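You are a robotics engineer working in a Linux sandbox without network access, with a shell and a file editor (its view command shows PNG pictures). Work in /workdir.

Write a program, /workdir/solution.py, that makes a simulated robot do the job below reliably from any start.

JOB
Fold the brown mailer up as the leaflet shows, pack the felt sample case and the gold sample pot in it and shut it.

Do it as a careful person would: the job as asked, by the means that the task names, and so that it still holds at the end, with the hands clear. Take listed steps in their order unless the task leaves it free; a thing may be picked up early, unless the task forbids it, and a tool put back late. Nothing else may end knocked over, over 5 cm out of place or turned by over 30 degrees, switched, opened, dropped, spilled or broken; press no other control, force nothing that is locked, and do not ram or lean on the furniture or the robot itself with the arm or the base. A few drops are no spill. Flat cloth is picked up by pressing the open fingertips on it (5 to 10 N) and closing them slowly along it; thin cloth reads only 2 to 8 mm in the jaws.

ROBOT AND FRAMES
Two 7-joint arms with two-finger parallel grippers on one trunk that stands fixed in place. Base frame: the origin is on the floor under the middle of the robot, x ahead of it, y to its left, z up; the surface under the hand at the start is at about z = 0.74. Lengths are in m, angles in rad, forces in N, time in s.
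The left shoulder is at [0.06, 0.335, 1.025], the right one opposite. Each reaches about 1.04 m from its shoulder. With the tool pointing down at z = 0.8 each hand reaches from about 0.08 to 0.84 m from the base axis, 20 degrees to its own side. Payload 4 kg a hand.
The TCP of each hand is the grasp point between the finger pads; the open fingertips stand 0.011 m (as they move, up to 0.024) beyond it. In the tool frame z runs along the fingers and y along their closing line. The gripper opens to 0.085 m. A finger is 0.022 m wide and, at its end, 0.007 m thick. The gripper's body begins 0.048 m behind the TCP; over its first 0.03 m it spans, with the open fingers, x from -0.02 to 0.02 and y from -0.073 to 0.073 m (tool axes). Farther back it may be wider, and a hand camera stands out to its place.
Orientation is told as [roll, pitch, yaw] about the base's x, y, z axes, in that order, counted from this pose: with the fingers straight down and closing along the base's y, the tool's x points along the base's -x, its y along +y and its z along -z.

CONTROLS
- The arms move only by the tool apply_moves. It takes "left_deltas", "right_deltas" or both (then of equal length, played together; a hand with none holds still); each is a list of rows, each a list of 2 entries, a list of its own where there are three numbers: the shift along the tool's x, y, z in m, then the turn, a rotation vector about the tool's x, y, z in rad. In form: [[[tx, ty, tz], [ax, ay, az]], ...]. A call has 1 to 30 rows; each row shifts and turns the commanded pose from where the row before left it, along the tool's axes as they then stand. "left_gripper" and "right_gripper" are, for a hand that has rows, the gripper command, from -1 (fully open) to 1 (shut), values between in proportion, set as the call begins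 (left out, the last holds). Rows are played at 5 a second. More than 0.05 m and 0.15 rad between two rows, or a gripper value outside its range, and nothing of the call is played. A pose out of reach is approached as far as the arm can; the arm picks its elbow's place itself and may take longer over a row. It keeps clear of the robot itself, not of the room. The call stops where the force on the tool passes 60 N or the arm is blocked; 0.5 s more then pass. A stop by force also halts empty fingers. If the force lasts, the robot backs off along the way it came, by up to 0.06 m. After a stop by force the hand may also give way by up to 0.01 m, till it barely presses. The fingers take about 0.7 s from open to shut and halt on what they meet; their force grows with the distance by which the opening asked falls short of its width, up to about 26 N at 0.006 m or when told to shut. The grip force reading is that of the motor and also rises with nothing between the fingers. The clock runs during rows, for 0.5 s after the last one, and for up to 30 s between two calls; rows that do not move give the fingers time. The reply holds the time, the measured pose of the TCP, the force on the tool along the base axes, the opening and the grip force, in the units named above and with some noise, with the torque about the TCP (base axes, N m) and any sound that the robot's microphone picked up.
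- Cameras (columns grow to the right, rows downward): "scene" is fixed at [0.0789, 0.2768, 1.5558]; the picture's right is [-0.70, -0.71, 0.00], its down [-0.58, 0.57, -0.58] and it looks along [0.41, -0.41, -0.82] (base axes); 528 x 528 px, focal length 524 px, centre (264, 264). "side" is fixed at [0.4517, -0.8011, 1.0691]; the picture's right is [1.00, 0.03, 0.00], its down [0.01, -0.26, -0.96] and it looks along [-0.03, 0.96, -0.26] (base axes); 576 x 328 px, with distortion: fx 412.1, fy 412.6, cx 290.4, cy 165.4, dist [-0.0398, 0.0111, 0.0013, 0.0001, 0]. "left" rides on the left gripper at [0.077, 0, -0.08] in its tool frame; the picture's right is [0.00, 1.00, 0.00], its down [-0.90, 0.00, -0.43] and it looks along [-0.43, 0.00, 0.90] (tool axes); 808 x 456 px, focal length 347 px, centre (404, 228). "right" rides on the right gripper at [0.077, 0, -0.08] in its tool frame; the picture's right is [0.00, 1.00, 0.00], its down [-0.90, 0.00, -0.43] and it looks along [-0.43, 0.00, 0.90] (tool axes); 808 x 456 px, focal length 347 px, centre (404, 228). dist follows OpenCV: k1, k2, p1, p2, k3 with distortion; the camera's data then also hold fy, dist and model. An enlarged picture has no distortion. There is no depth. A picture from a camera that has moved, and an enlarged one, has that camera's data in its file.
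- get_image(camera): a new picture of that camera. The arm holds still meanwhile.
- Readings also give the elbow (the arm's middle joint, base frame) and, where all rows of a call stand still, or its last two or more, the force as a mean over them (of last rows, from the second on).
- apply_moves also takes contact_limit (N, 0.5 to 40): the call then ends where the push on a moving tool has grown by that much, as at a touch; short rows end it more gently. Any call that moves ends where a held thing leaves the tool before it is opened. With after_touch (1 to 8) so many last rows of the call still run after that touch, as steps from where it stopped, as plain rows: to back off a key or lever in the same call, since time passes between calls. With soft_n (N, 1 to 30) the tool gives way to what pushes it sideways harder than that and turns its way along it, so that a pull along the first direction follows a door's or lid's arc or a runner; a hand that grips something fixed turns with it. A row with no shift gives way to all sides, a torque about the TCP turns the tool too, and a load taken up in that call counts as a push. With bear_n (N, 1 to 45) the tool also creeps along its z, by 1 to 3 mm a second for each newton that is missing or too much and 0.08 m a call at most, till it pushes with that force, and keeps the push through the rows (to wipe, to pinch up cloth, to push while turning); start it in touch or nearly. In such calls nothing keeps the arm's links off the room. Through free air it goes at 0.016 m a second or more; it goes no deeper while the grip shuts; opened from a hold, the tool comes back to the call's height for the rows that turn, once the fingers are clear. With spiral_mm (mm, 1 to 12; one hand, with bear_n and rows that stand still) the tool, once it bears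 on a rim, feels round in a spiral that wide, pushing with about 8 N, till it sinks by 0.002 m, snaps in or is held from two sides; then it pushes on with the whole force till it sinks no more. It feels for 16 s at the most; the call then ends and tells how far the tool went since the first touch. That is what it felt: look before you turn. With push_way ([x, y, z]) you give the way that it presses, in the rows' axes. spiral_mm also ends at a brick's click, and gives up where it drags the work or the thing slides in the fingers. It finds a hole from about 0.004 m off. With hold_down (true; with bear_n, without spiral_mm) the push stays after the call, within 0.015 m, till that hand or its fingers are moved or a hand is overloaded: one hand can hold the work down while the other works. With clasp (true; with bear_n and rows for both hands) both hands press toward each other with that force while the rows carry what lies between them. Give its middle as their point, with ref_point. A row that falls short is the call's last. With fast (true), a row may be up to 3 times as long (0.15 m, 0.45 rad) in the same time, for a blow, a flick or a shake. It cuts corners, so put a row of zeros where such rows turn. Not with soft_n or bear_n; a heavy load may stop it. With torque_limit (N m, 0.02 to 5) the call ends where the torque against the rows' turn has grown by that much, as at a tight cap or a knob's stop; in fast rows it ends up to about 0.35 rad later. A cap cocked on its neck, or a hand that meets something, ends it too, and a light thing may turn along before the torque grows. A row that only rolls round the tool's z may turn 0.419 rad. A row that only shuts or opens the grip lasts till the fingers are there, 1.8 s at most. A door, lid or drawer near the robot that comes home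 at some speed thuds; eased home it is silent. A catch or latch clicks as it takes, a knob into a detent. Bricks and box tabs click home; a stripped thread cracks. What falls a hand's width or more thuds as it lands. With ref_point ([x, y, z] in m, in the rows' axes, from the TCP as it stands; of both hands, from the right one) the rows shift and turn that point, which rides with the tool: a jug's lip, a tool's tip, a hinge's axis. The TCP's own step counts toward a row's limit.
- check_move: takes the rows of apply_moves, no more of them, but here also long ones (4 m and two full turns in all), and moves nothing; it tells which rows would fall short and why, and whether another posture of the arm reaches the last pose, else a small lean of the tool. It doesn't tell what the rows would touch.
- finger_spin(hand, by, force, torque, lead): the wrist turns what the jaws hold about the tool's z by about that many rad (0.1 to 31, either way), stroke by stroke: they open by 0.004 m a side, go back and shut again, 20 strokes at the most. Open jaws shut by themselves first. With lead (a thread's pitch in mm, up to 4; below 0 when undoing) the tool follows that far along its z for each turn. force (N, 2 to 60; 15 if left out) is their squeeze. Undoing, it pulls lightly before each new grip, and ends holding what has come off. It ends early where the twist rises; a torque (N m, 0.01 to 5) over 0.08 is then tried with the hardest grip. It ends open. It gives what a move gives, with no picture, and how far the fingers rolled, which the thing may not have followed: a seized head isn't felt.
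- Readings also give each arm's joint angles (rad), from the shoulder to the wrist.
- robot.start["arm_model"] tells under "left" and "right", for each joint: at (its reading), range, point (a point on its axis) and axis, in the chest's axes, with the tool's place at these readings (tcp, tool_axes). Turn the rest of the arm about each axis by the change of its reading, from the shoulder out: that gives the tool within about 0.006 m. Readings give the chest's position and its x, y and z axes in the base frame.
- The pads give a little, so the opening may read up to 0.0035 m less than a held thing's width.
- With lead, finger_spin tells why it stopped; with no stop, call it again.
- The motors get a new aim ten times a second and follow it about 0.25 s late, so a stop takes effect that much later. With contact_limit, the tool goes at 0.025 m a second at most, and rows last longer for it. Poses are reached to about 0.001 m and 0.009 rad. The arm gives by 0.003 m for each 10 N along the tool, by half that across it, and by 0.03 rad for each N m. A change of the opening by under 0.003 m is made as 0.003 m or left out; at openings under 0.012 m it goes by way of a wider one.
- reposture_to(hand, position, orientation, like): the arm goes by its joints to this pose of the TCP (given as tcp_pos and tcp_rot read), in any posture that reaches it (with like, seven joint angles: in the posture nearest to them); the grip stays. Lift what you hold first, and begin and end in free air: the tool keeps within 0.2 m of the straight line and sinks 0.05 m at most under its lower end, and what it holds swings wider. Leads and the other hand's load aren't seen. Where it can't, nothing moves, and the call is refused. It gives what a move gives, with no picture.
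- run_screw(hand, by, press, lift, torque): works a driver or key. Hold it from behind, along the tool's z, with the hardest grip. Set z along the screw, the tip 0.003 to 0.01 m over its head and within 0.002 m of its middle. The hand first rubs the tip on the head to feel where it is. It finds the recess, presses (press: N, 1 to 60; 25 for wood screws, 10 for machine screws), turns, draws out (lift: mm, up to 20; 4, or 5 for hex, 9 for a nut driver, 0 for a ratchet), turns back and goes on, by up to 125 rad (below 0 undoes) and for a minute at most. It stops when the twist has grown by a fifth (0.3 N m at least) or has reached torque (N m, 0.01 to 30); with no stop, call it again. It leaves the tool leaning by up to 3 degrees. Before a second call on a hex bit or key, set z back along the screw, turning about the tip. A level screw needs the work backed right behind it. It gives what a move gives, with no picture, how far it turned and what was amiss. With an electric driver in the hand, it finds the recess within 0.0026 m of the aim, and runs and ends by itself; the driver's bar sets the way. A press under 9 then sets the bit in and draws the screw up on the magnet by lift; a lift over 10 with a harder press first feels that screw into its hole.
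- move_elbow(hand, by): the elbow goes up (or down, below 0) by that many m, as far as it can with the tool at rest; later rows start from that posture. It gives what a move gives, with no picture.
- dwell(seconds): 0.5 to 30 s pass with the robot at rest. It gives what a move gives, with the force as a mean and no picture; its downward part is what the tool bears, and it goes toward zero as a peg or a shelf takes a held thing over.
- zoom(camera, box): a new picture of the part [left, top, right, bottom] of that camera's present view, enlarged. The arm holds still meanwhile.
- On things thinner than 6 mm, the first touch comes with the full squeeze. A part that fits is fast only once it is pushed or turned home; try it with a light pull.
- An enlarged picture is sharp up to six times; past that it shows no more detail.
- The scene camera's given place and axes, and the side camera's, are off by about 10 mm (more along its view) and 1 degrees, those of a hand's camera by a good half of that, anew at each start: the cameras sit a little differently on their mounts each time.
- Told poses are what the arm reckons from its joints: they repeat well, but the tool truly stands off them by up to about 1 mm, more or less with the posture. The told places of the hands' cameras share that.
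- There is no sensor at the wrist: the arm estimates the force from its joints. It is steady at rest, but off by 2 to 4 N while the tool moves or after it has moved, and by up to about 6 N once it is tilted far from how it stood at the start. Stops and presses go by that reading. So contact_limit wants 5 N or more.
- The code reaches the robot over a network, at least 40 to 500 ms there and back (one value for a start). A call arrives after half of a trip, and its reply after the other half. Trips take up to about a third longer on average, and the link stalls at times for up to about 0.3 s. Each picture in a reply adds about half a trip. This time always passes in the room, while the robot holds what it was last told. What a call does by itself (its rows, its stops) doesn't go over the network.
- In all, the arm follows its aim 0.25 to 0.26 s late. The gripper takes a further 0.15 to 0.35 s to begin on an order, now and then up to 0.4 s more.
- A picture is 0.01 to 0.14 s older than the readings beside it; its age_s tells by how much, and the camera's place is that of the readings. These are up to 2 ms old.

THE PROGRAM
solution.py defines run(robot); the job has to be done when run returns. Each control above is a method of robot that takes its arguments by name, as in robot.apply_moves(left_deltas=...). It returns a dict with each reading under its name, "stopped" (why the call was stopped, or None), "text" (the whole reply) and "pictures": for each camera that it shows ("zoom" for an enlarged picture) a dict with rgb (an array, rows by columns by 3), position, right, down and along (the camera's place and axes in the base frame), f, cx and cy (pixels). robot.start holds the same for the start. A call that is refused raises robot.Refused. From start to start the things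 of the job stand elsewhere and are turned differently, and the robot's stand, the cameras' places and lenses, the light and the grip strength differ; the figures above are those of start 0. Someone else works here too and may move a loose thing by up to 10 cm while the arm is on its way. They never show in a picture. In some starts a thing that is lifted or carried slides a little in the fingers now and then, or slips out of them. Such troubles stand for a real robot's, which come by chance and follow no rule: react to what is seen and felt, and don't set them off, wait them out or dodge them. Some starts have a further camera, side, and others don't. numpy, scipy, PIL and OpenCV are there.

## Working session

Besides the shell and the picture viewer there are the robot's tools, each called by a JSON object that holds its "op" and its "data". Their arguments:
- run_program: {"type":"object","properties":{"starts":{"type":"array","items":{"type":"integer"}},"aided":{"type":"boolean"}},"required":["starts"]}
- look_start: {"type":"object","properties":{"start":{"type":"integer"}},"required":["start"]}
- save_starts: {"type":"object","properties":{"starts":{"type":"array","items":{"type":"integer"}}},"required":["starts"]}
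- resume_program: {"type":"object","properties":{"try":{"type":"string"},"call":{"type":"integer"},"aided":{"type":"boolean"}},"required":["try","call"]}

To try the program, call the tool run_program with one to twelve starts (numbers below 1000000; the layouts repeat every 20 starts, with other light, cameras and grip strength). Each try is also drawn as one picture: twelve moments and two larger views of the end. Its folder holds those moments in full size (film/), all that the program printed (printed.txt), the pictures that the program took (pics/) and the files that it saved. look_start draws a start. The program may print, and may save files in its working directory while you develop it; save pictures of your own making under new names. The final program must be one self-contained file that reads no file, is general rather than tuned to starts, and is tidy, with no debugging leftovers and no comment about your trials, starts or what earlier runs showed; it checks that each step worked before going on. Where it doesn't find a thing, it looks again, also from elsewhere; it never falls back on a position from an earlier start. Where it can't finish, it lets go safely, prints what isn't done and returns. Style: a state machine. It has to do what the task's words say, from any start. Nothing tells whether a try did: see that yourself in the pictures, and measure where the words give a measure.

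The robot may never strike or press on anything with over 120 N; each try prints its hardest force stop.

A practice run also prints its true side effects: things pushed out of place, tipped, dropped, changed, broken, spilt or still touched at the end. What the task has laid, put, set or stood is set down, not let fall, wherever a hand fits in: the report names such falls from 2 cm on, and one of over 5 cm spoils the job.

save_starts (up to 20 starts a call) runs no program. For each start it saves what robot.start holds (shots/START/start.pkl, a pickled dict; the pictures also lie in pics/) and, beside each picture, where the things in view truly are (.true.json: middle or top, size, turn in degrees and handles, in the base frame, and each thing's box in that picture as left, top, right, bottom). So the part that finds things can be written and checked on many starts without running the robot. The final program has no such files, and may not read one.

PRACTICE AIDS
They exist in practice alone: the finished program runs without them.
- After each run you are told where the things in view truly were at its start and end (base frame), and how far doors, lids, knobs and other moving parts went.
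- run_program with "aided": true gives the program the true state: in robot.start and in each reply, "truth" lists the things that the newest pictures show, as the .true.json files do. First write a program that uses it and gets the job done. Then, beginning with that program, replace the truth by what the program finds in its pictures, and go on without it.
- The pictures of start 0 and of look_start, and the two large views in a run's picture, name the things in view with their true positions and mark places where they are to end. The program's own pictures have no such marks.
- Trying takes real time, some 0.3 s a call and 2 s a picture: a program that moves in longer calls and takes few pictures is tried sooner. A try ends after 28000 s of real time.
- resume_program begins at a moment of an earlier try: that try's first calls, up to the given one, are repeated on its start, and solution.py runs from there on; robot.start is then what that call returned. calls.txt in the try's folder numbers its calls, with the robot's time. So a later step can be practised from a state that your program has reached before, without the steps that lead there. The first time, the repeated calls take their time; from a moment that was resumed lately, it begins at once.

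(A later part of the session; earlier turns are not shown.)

View /workdir/runs/037_start116/sheet.jpg

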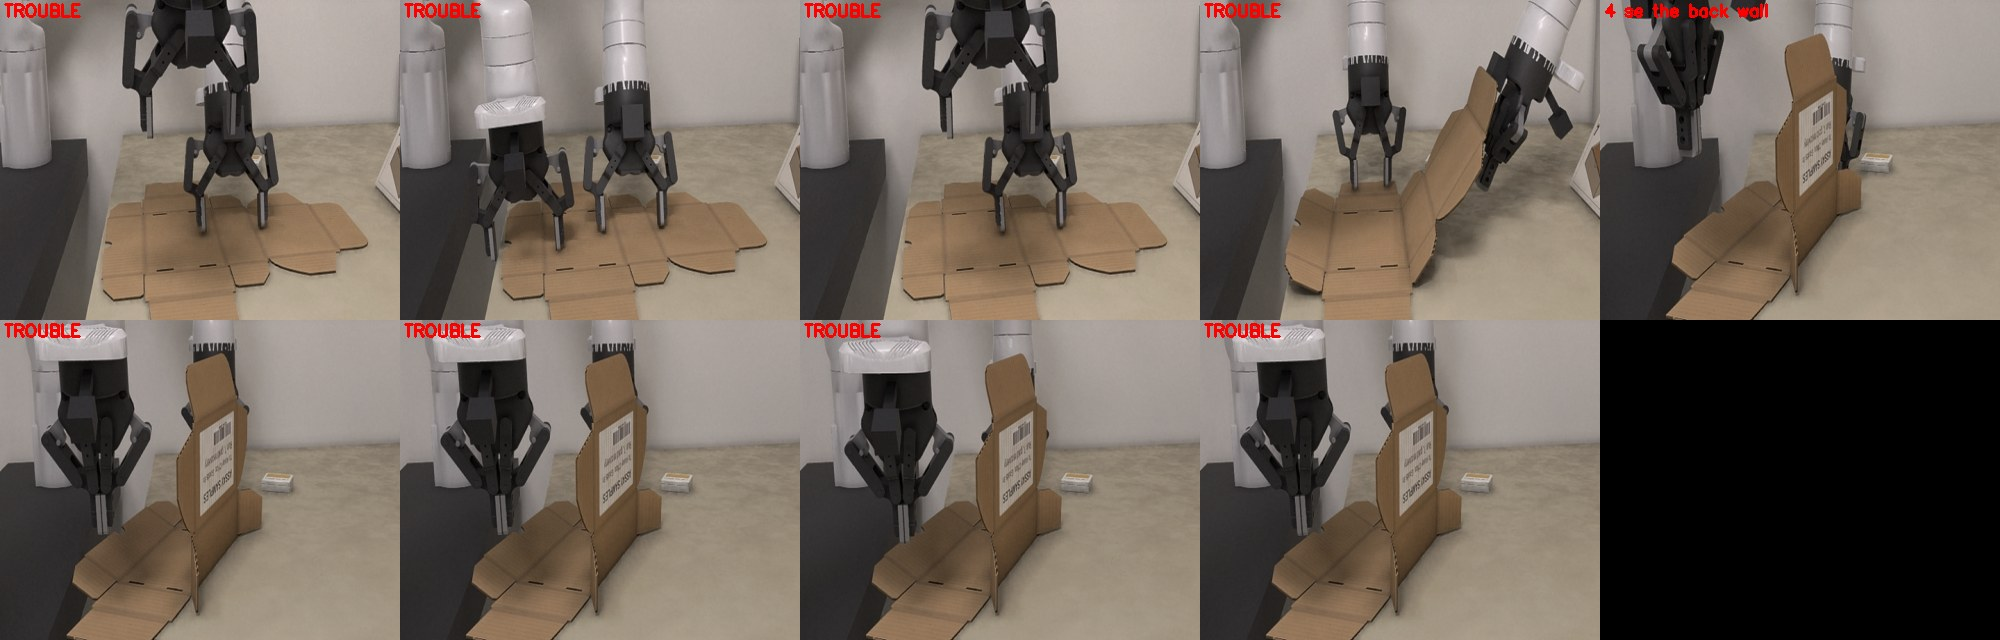

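```bash
cd /workdir; cat > /tmp/lg <<'E'
grep -v "^    see.*True [12] \[[ -]*[01]\.[0-9]* [ -]*[01]\.[0-9]* [ -]*0\.[0-9]* *\].*s$" | grep -v "out of reach, approached as far as the arm can: row 1$" | sed -E 's/ [lr](fe|be|out|top|in)(8[5-9]|9[0-4])//g; s/ (back|front)(8[6-9]|9[01])//g; s/; the commanded.*//; s/ \(the readings.*//; s/approached as far as the arm can: //; s/\(1 is at the shoulder\)//' | cut -c1-190
E
sed -n '/#214/,$p' runs/037_start116/log.txt | bash /tmp/lg | head -20; echo; sed -n '/^2 re/,$p' runs/037_start115/log.txt | bash /tmp/lg | head -56
```

```text
trouble    #214 t290 [356 -51] -91.0 0 front23 back49 tuck19 L[1,4,6]w50 R[1,-1,2]w0 E269 q6 [0.2 1.2]
    q [ 0.3  0.6 -0.1  2.3 -0.7  0.2 -1.3] [ 0.4  1.2 -0.1  0.6 -0.1  1.8 -0.4]
  # 217 right hand out of reach, row 2 (row 2: joint 6 at its end ; short by 0.03 m and 0.035 rad)
    see #222 True 2 [-0.6  0.7 -0.1] n150 e0.9 b0.024 d0.1 0.9s tuck(5,19)
  behind   #227 t313 [321 -50] -114.0 0 front23 back56 tuck19 L[-4,3,32]w54 R[0,-1,3]w0 E289 q6 [0.3 0.7]
  creased  #233 t321 [321 -49] -114.0 0 front23 back160 rbe-62 lbe-62 L[-4,4,32]w54 R[6,-12,36]w0 E242 q6 [0.5 0.6]
4 he back wall #238 t327 [321 -49] -114.0 0 rbe-32 lbe-32 L[-6,3,32]w54 R[0,1,2]w0 E242 q6 [0.5 0.8]
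  # 245 right hand out of reach, row 4 (row 4: joint 4 at its end ; short by 0.01 m and 0.0 rad)
TROUBLE the right hand does not reach
trouble    #246 t338 [321 -49] -114.0 0 rbe-32 lbe-32 L[2,1,0]w0 R[-1,1,1]w0 E302 q6 [0.5 0.5]
    q [ 0.6  0.5  0.2  2.1 -0.4  0.5 -1.7] [-0.5  0.3 -1.1  2.5  0.5  0.5 -2.6]
  # 255 right hand out of reach, row 4 (row 4: joint 4 at its end ; short by 0.01 m and 0.0 rad)
TROUBLE the right hand does not reach
trouble    #256 t347 [321 -49] -114.0 0 rbe-32 lbe-32 L[0,2,2]w0 R[-1,1,2]w0 E349 q6 [0.5 0.5]
    q [ 0.6  0.5  0.1  2.1 -0.3  0.5 -1.8] [-0.5  0.4 -1.2  2.5  0.6  0.5 -2.8]
  # 265 right hand out of reach, row 5 (row 5: joint 4, 7 at its end ; short by 0.033 m and 0.0 rad)
TROUBLE the right hand does not reach
trouble    #266 t358 [321 -49] -114.0 0 rbe-32 lbe-32 L[0,2,2]w0 R[-2,0,4]w0 E346 q6 [0.4 0.5]
    q [ 0.5  0.6 -0.   2.1 -0.2  0.4 -1.9] [-0.5  0.5 -1.3  2.5  0.8  0.6 -3. ]
  # 275 right hand out of reach, row 4 (row 4: joint 4 at its end ; short by 0.01 m and 0.0 rad)

2 re the blank #75 t118 [372 -56] -89.0 0  L[-1,0,2]w60 R[0,0,0]w61 E235 q6 [0.4 0.2]
  lifted   #86 t138 [381 -58] -88.0 0 front9 L[-1,3,31]w86 R[1,0,0]w85 E263 q6 [0.5 0.2]
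    see #91 True 1 [-0.1  1.3  0. ] n239 e1.4 b0.001 d0.1 0.4s front(0,9)
  lifted   #94 t153 [382 -59] -88.0 0 front67 L[1,3,31]w86 R[-4,0,3]w86 E133 q6 [0.5 0.2]
3 e front wall #99 t157 [382 -59] -88.0 0 front31 L[0,3,32]w87 R[2,0,1]w85 E133 q6 [0.5 0.4]
  lifted   #105 t170 [374 -58] -89.0 0 front31 tuck15 L[-2,1,30]w88 R[1,0,-1]w85 E133 q6 [0.5 1.1]
  pinched  #109 t176 [372 -58] -89.0 0 front31 tuck52 L[-3,1,31]w88 R[19,0,17]w2 E132 q6 [0.5 1.2]
  swung    #116 t192 [348 -59] -89.0 0 front30 L[-5,1,34]w52 R[1,1,0]w0 E233 q6 [0.3 0.6]
TROUBLE the lid did not stay
trouble    #123 t199 [348 -59] -89.0 0 front30 tuck17 L[-6,1,34]w52 R[1,-1,1]w40 E233 q6 [0.3 1.2]
    q [ 0.4  0.6  0.1  2.2 -1.   0.3 -1. ] [ 0.2  0.4  0.2  1.5 -0.3  1.2 -1.4]
  lifted   #144 t231 [348 -59] -89.0 0 front30 lid3 tuck65 L[-6,6,33]w86 R[5,0,0]w85 E325 q6 [0.4 0.8]
  pinched  #148 t238 [348 -59] -89.0 0 front30 tuck78 L[-5,5,32]w86 R[1,0,4]w3 E157 q6 [0.4 1.1]
  swung    #155 t254 [348 -58] -89.0 0 front30 back126 lid7 tuck-28 L[-3,0,32]w52 R[1,2,3]w3 E261 q6 [0.2 0.7]
  behind   #161 t268 [348 -58] -89.0 0 front30 back58 tuck4 L[-4,0,32]w52 R[0,-1,0]w0 E261 q6 [0.2 1.2]
  creased  #167 t277 [348 -59] -89.0 0 front30 back163 rbe-77 lbe-77 L[-4,0,31]w52 R[13,-2,34]w0 E259 q6 [0.2 0.7]
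4 he back wall #172 t284 [347 -59] -89.0 0 back92 rbe-37 lbe-37 L[-3,0,32]w52 R[1,0,1]w0 E260 q6 [0.2 0.8]
5 e work place #200 t326 [456 -56] -90.0 0 rbe-37 lbe-37 L[0,-1,2]w60 R[3,0,0]w60 E283 q6 [0.3 0.2]
  # 203 move_elbow E 232 [ 0.7  0.4 -0.   1.8  0.   1.   1.8]
  behind   #212 t348 [457 -56] -90.0 0 front30 rbe-37 lbe-37 L[-6,8,32]w0 R[1,0,0]w0 E369 q6 [0. 0.]
  creased  #219 t359 [460 -58] -89.0 0 front161 rfe-79 rbe-37 lfe-79 lbe-37 L[-4,6,31]w0 R[2,4,28]w0 E174 q6 [0.  0.1]
6 e front wall #225 t365 [460 -58] -89.0 0 front93 lfe-43 lbe-37 L[-4,7,31]w0 R[1,0,0]w0 E173 q6 [0.  0.3]
  ear      #235 t386 [459 -58] -89.0 0 front93 back82 rfe-43 rbe130 lfe-43 lbe-37 L[-6,7,32]w0 R[2,-2,1]w0 E256 q6 [ 0.2 -0.5]
  ear      #238 t397 [459 -58] -89.0 0 front84 back81 rfe140 rbe65 lfe-43 lbe-37 L[-6,7,32]w0 R[2,-1,2]w0 E242 q6 [ 0.5 -0.6]
    see #242 True 1 [0.4 0.5 0.1] n242 e0.7 b0.000 d0.1 0.7s rbe(49,65)
7 ight ears in #243 t400 [459 -58] -89.0 0 front83 back81 rfe71 rbe65 lfe-43 lbe-37 L[-6,7,32]w0 R[1,1,0]w0 E242 q6 [ 0.5 -0.7]
  lifted   #248 t412 [459 -58] -89.0 0 front83 back81 rfe71 rbe65 rin63 lfe-43 lbe-37 L[-5,6,32]w0 R[-1,-10,18]w86 E242 q6 [ 0.5 -1. ]
  pinched  #252 t419 [459 -58] -89.0 0 front83 back81 rfe71 rbe65 rout5 rtop12 rin72 lfe-43 lbe-37 L[-5,6,32]w0 R[4,-2,-1]w3 E242 q6 [ 0.5 -0.9]
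  raised   #253 t422 [459 -59] -90.0 1 front83 back80 rtop-3 rin-12 lfe-42 lbe-35 L[-6,6,34]w0 R[5,-3,-10]w3 E242 q6 [ 0.5 -0.6]
  regrip   #257 t428 [459 -59] -89.0 0 front82 back80 rfe97 rbe95 rin-6 lfe-42 lbe-35 L[-4,4,31]w0 R[3,-4,1]w3 E242 q6 [ 0.5 -0.8]
  bent     #258 t431 [459 -59] -89.0 0 front82 back80 rfe71 rbe65 rout20 rtop71 rin10 lfe-42 lbe-35 L[-4,4,30]w0 R[-1,-8,5]w3 E241 q6 [ 0.5 -1. ]
  roll     #261 t439 [459 -59] -89.0 0 front82 back80 rfe74 rbe72 rout37 rtop36 rin10 lfe-42 lbe-35 L[-4,4,30]w0 R[1,-1,1]w48 E241 q6 [ 0.5 -1. ]
  roll     #262 t440 [459 -59] -89.0 0 front82 back80 rfe76 rbe75 rout41 rtop38 rin12 lfe-42 lbe-35 L[-5,4,32]w0 R[2,-1,1]w48 E241 q6 [ 0.5 -0.8]
  roll     #263 t442 [460 -60] -89.0 0 front82 back80 rfe84 rbe83 rout64 rtop43 rin16 lfe-42 lbe-35 L[-4,4,32]w0 R[1,-1,0]w48 E241 q6 [ 0.5 -0.7]
  roll     #264 t444 [460 -60] -89.0 0 front82 back80 rout83 rtop56 rin25 lfe-42 lbe-35 L[-4,4,32]w0 R[2,-1,2]w48 E241 q6 [ 0.5 -0.4]
  roll     #265 t445 [460 -60] -89.0 0 front82 back80 rtop60 rin31 lfe-42 lbe-35 L[-4,4,32]w0 R[2,0,2]w48 E241 q6 [ 0.5 -0.2]
  roll     #266 t446 [460 -60] -89.0 0 front82 back81 rtop65 rin42 lfe-42 lbe-35 L[-4,4,31]w0 R[3,-3,0]w42 E241 q6 [0.5 0.1]
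  roll     #267 t448 [460 -60] -89.0 0 front82 back81 rbe95 rtop71 rin64 lfe-42 lbe-35 L[-4,4,32]w0 R[2,-4,5]w36 E241 q6 [0.5 0.1]
  roll     #269 t451 [460 -60] -89.0 0 front82 back82 rtop74 rin76 lfe-42 lbe-35 L[-4,4,32]w0 R[1,-3,3]w34 E241 q6 [0.5 0.1]
  roll     #270 t452 [460 -60] -89.0 0 front82 back82 rtop74 lfe-42 lbe-35 L[-4,4,32]w0 R[2,-2,0]w24 E241 q6 [0.5 0.1]
  roll     #272 t455 [460 -60] -89.0 0 front82 back82 rtop71 rin102 lfe-42 lbe-35 L[-4,4,32]w0 R[1,-2,-2]w14 E241 q6 [0.5 0.1]
  shut     #273 t456 [460 -60] -89.0 0 front82 back82 rtop69 rin111 lfe-42 lbe-35 L[-4,5,33]w0 R[3,-2,0]w9 E241 q6 [0.5 0.1]
  press    #279 t465 [458 -61] -89.0 1 front82 back82 tuck4 rtop74 rin98 lbe-35 L[-4,6,20]w0 R[3,0,1]w15 E264 q6 [-0.4  0.1]
  press    #282 t470 [461 -61] -90.0 3 front83 back83 tuck4 rtop80 rin100 lbe-35 L[-3,7,25]w0 R[4,-2,0]w14 E256 q6 [-0.4  0.1]
  # 283 heard: click, click
  press    #285 t474 [462 -61] -90.0 3 tuck4 rtop95 lbe-35 L[-4,8,27]w0 R[3,-3,0]w15 E255 q6 [-0.5  0.1]
8 ight wall in #295 t488 [460 -57] -89.0 0 tuck4 lbe-35 L[0,2,2]w0 R[2,0,0]w30 E276 q6 [-0.5 -0.4]
  # 298 reposture_to E 250 [ 1.2  0.2  0.8  2.3 -0.6  0.4  0.1]
  # 301 right hand out of reach, row 9 (row 9: joint 6, 7 at its end ; short by 0.001 m and 0.14 rad)
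  # 304 right hand out of reach, row 2 (row 2: joint 6, 7 at its end ; short by 0.001 m and 0.279 rad)
  # 305 right hand out of reach, row 1 (row 1: joint 6, 7 at its end ; short by 0.001 m and 0.122 rad)
  # 306 right hand out of reach, row 1 (row 1: joint 6, 7 at its end ; short by 0.001 m and 0.122 rad)
  # 307 right hand out of reach, row 1 (row 1: joint 6, 7 at its end ; short by 0.01 m and 0.105 rad)
TROUBLE the right hand does not reach
trouble    #308 t509 [460 -57] -89.0 0 tuck4 lfe-42 lbe-35 L[-1,1,1]w0 R[0,1,0]w0 E250 q6 [ 0.4 -2.1]
    q [ 1.   0.6  1.1  1.9 -0.8  1.1 -1.2] [-0.2  1.4 -2.2  2.  -1.9 -2.   3.1]
```

```bash
cd /workdir; ls dev runs | head -100; wc -l dev/*.py; cat dev/motion.py
```

```text
dev:
base.py
build.py
e1.py
e2.py
e3.py
e4.py
ed.py
fold.py
geo.py
handpics.py
ik.py
job.py
k1.py
k2.py
k3.py
k4.py
k5.py
l1.py
l2.py
l3.py
l4.py
l45.py
l5.py
l6.py
lay.py
lj.py
lrun.py
lsim.py
motion.py
old
real.py
rect.py
rect2.py
rj.py
s1.py
s2.py
s3.py
s4.py
seat.py
seq.py
sight.py
t1.py
t2.py
t3.py
true_poses.npy
wall.py

runs:
002_start14
003_start14
004_start14
005_start14
006_start14
007_start14
008_start14
009_start14
010_start14
011_start14
012_start14
013_start14
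014_start14
015_start14
016_start14
017_start14
018_start14
019_start0
020_start14
021_start14
022_start14
023_start14
024_start14
025_start14
026_start14
027_start14
028_start14
029_start14
030_start14
030_start17
031_start14
031_start17
032_start14
032_start17
033_start14
034_start14
035_start14
036_start0
036_start1
036_start15
036_start16
036_start17
036_start19
036_start2
036_start3
036_start5
036_start7
037_start100
037_start103
037_start105
037_start115
    72 dev/base.py
    11 dev/build.py
    30 dev/e1.py
    17 dev/e2.py
    20 dev/e3.py
    26 dev/e4.py
     4 dev/ed.py
   362 dev/fold.py
    28 dev/geo.py
    17 dev/handpics.py
    33 dev/ik.py
   454 dev/job.py
    49 dev/k1.py
    19 dev/k2.py
    17 dev/k3.py
    16 dev/k4.py
    19 dev/k5.py
     7 dev/l1.py
     7 dev/l2.py
     7 dev/l3.py
     6 dev/l4.py
    16 dev/l45.py
     8 dev/l5.py
     6 dev/l6.py
    21 dev/lay.py
    53 dev/lj.py
    21 dev/lrun.py
   243 dev/lsim.py
   251 dev/motion.py
    63 dev/real.py
    19 dev/rect.py
    21 dev/rect2.py
    93 dev/rj.py
    14 dev/s1.py
    15 dev/s2.py
    15 dev/s3.py
    17 dev/s4.py
    13 dev/seat.py
    43 dev/seq.py
   353 dev/sight.py
     9 dev/t1.py
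    12 dev/t2.py
    19 dev/t3.py
    15 dev/wall.py
  2561 total
import re
from functools import cached_property

import cv2
import numpy as np
from scipy.optimize import least_squares
from scipy.spatial.transform import Rotation

FINGERS_DOWN = np.diag([-1.0, 1.0, -1.0])
TABLE, OPEN = 740.0, 85.0
STIFFNESS = 2.1
ROLL = 18.0
ELBOW_IN, ELBOW_OUT = [0.8, 0.35, 0.4, 1.93, -0.17, 0.9, -0.32], 360


class Trouble(Exception):
    """A step did not go as it should."""


def sin(a):
    return np.sin(np.radians(a))


def cos(a):
    return np.cos(np.radians(a))


def turn(vector_deg):
    return Rotation.from_rotvec(np.array(vector_deg, float), degrees=True).as_matrix()


def leaning(lean):
    """The rotation that tips an upright hand's wrist toward +x and +y by these angles."""
    return turn([-lean[1], lean[0], 0])


def tip_length(width):
    """How far the fingertips stand beyond the TCP at this opening."""
    return np.sqrt(57.5 ** 2 - (37 - (85.4 - width) / 2) ** 2) - 33


def tool_axes(pose):
    """A pose is x, y, z (mm), the bearing of the hand's camera and the hand's lean (degrees)."""
    return leaning(pose[4:6]) @ turn([0, 0, pose[3] + 180]) @ FINGERS_DOWN


def spin_and_lean(axes):
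    """Splits a rotation into a turn about the vertical and a lean (degrees)."""
    up = axes[:, 2]
    lean = up[:2] * np.degrees(np.arctan2(np.hypot(*up[:2]), up[2])) / max(np.hypot(*up[:2]), 1e-9)
    level = leaning(lean).T @ axes
    return np.degrees(np.arctan2(level[1, 0], level[0, 0])), lean


class Frame:
    """A level frame on the table: origin (mm, base frame) and heading of its x axis."""

    def __init__(self, x, y, z, yaw):
        self.origin, self.yaw, self.pose = np.array([x, y, z], float), yaw, np.array([x, y, yaw], float)
        self.axes = turn([0, 0, yaw])

    def world(self, points):
        return self.origin + np.asarray(points, float) @ self.axes.T

    def local(self, points):
        return (np.asarray(points, float) - self.origin) @ self.axes


def table_frame(pose):
    return Frame(pose[0], pose[1], TABLE, pose[2])


def square_frame(x, y):
    """A frame whose x axis points to the robot's right and whose y axis points away from it."""
    return Frame(x, y, TABLE, -90)


class Hand:
    """One gripper. Its moves are written for the right hand; the left one mirrors them."""

    def __init__(self, name):
        self.name, self.side = name, 1 if name == "right" else -1
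        self.aim = np.array([0, 0, 0, -180.0, 0, 0])
        self.pose, self.force = self.aim.copy(), np.zeros(3)
        self.width = self.opening = OPEN

    def read(self, reply):
        spin, lean = spin_and_lean(Rotation.from_euler("xyz", reply[self.name + "_tcp_rot"]).as_matrix())
        spin += 360 * round((self.aim[3] - spin + 180) / 360) - 180
        self.pose = np.array([*np.array(reply[self.name + "_tcp_pos"]) * 1000, spin, *lean])
        self.force = np.array(reply[self.name + "_ft_force"])
        self.opening = reply[self.name + "_gripper_width"] * 1000

    def place(self, frame, at, spin, lean=(0, 0), ref=(0, 0, 0), width=None):
        """The pose that puts the point `ref` (from between the fingertips, hand upright) at `at`."""
        flip = np.array([self.side, 1, 1])
        lean = np.array(lean) * flip[:2]
        spin = spin if self.side > 0 else -180 - spin
        reach = np.array(ref) * flip - [0, 0, tip_length(self.width if width is None else width)]
        tcp = frame.world(np.array(at) * flip - leaning(lean) @ reach)
        return np.array([*tcp, spin + frame.yaw, *(frame.axes[:2, :2] @ lean)])

    def shifted(self, x=0, y=0, z=0):
        return self.aim + [x, y, z, 0, 0, 0]

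    @staticmethod
    def pushing(pose, force):
        """What to command so that a hand held at this pose pushes with this force (N, base axes)."""
        axes = tool_axes(pose)
        return pose + [*(axes @ (axes.T @ force / [1.5, 1.5, 2.4])), 0, 0, 0]

    def spin_in(self, frame):
        spin = self.aim[3] - frame.yaw
        return spin if self.side > 0 else -180 - spin

    def tip_in(self, frame):
        return frame.local(self.aim[:3] + tip_length(self.width) * tool_axes(self.aim)[:, 2]) * [self.side, 1, 1]

    def pinches(self):
        return self.width == 0 and self.opening > 1.3

    def drawn_back(self, by):
        return self.shifted(*(-by * tool_axes(self.aim)[:, 2]))


class Arms:
    """Plays paths of poses as rows and keeps track of what was commanded."""

    def __init__(self, robot):
        self.robot, self.clicks = robot, 0
        self.left, self.right = Hand("left"), Hand("right")
        self.hands = self.left, self.right
        self.take(robot.start if "left_tcp_pos" in robot.start else robot.dwell(seconds=0.5))
        for hand in self.hands:
            hand.aim, hand.width = hand.pose.copy(), min(hand.opening, OPEN)

    def other(self, hand):
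        return self.left if hand is self.right else self.right

    def take(self, reply):
        self.reply, self.elbow = reply, reply["left_elbow"][1] * 1000
        self.clicks += sum(line.count("click") for line in reply["text"].splitlines() if line.startswith("heard"))
        for hand in self.hands:
            hand.read(reply)

    @staticmethod
    def steps(start, poses, step, swing):
        path = []
        for pose in poses:
            change = pose - start
            angle = Rotation.from_matrix(tool_axes(start).T @ tool_axes(pose)).magnitude()
            angle = max(np.degrees(angle), abs(change[3]) + 0.3 * np.hypot(*change[4:]))
            only_rolls = not change[[0, 1, 2, 4, 5]].any()
            n = int(max(np.linalg.norm(change[:3]) / step, angle / (ROLL if only_rolls else swing))) + 1
            path += [start + change * (i + 1) / n for i in range(n)]
            start = pose
        return path

    def move(self, paths, widths=None, step=45.0, swing=7.5, free=False, **options):
        """paths: hand -> pose or poses; widths: hand -> opening, set as the move begins.
        Tells whether it went all the way. In free air the left elbow is watched."""
        widths = dict(widths or {})
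        paths = {**{hand: hand.aim for hand in widths}, **paths}
        paths = {h: self.steps(h.aim, np.reshape(p, (-1, 6)), step, swing) for h, p in paths.items()}
        count = max((len(path) for path in paths.values()), default=0)
        for hand, width in widths.items():
            count = max(count, 1 + int(abs(width - hand.width) / 25))
        for path in paths.values():
            path += [path[-1]] * (count - len(path))
        first = 0
        while first < count:
            call, elbow, watched = dict(options), self.elbow, free and self.left in paths
            last = min(count, first + (int(np.clip((ELBOW_OUT + 35 - elbow) / 12, 3, 30)) if watched else 30))
            for hand, path in paths.items():
                rows = []
                for pose in path[first:last]:
                    axes = tool_axes(hand.aim)
                    rows.append([(axes.T @ (pose - hand.aim)[:3] / 1000).tolist(),
                                 Rotation.from_matrix(axes.T @ tool_axes(pose)).as_rotvec().tolist()])
                    hand.aim = pose
                call[hand.name + "_deltas"] = rows
                if hand in widths:
                    hand.width = widths.pop(hand)
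                    call[hand.name + "_gripper"] = float(np.clip(1 - 2 * hand.width / OPEN, -1, 1))
            self.take(self.robot.apply_moves(**call))
            stop, text = self.reply["stopped"], self.reply["text"]
            short = [hand for hand in paths if f"{hand.name} hand out of reach" in text]
            for hand in self.hands if stop else short:
                hand.aim = hand.pose.copy()
            if short and max(np.linalg.norm((h.pose - paths[h][last - 1])[:3]) for h in short) > 4 and not stop:
                raise Trouble(f"the {short[0].name} hand does not reach")
            if not stop:
                first = last
                if watched and self.elbow > max(ELBOW_OUT, elbow + 2):
                    self.raise_elbow()
            elif "left the tool" in stop:
                done = first + int(re.search(r"stopped in row (\d+)", text).group(1)) - 1
                return self.move({h: path[done:] for h, path in paths.items()}, None, step * 1.05, swing * 1.05, free, **options)
            elif "contact_limit" in options and "passed its limit" not in stop:
                return False
            else:
                raise Trouble(stop)
        return True

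    def touch(self, hand, depth=20.0, limit=6.0):
        """Lowers the hand till it touches; tells whether it did."""
        return not self.move({hand: hand.shifted(z=-depth)}, step=3.0, contact_limit=limit)

    def bear(self, hand, force, path=None, **options):
        """Presses straight down with this force, through the path and on after it."""
        way = (tool_axes(hand.aim).T @ [0, 0, -1]).tolist()
        self.move({hand: [hand.aim] * 3 if path is None else path}, bear_n=force, hold_down=True,
                  push_way=way, **options)

    def press_to(self, hand, goal, limit=47.0):
        """Makes up for the arm's give till the hand is at the goal or pushes with the limit."""
        for _ in range(5):
            miss = (goal - hand.pose)[:3]
            room = (limit - np.linalg.norm(hand.force)) / STIFFNESS
            size = np.linalg.norm(miss)
            if size < 1.2 or room < 1.5:
                break
            self.move({hand: hand.shifted(*(miss * min(1.4, room / size)))}, step=4)
        return np.linalg.norm((goal - hand.pose)[:3])

    def ease_off(self, hand, by=35.0):
        """Takes a pressing hand up into free air, where its readings tell its commanded pose again."""
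        self.travel({hand: hand.shifted(z=by)}, step=15)

    def travel(self, paths, widths=None, **options):
        """A move that ends in free air, where the readings tell the commanded pose again."""
        goals = {hand: np.reshape(poses, (-1, 6))[-1] for hand, poses in paths.items()}
        self.move(paths, widths, free=True, **options)
        for _ in range(2):
            missed = {hand: goal for hand, goal in goals.items() if np.linalg.norm((hand.pose - goal)[:3]) > 1.8}
            if not missed:
                return True
            for hand in missed:
                hand.aim = hand.pose.copy()
            self.move(missed)
        return all(np.linalg.norm((hand.pose - goal)[:3]) < 4 for hand, goal in goals.items())

    def tuck_elbow(self):
        """Swings the left elbow inward, which keeps it off the room's wall at that side."""
        self.take(self.robot.reposture_to(hand="left", position=self.reply["left_tcp_pos"],
                                          orientation=self.reply["left_tcp_rot"], like=ELBOW_IN))
        self.left.aim = self.left.pose.copy()

    def raise_elbow(self):
        """Raises the left elbow as far as it goes, which keeps it off that wall where it can't swing in."""
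        self.take(self.robot.move_elbow(hand="left", by=0.15))
```

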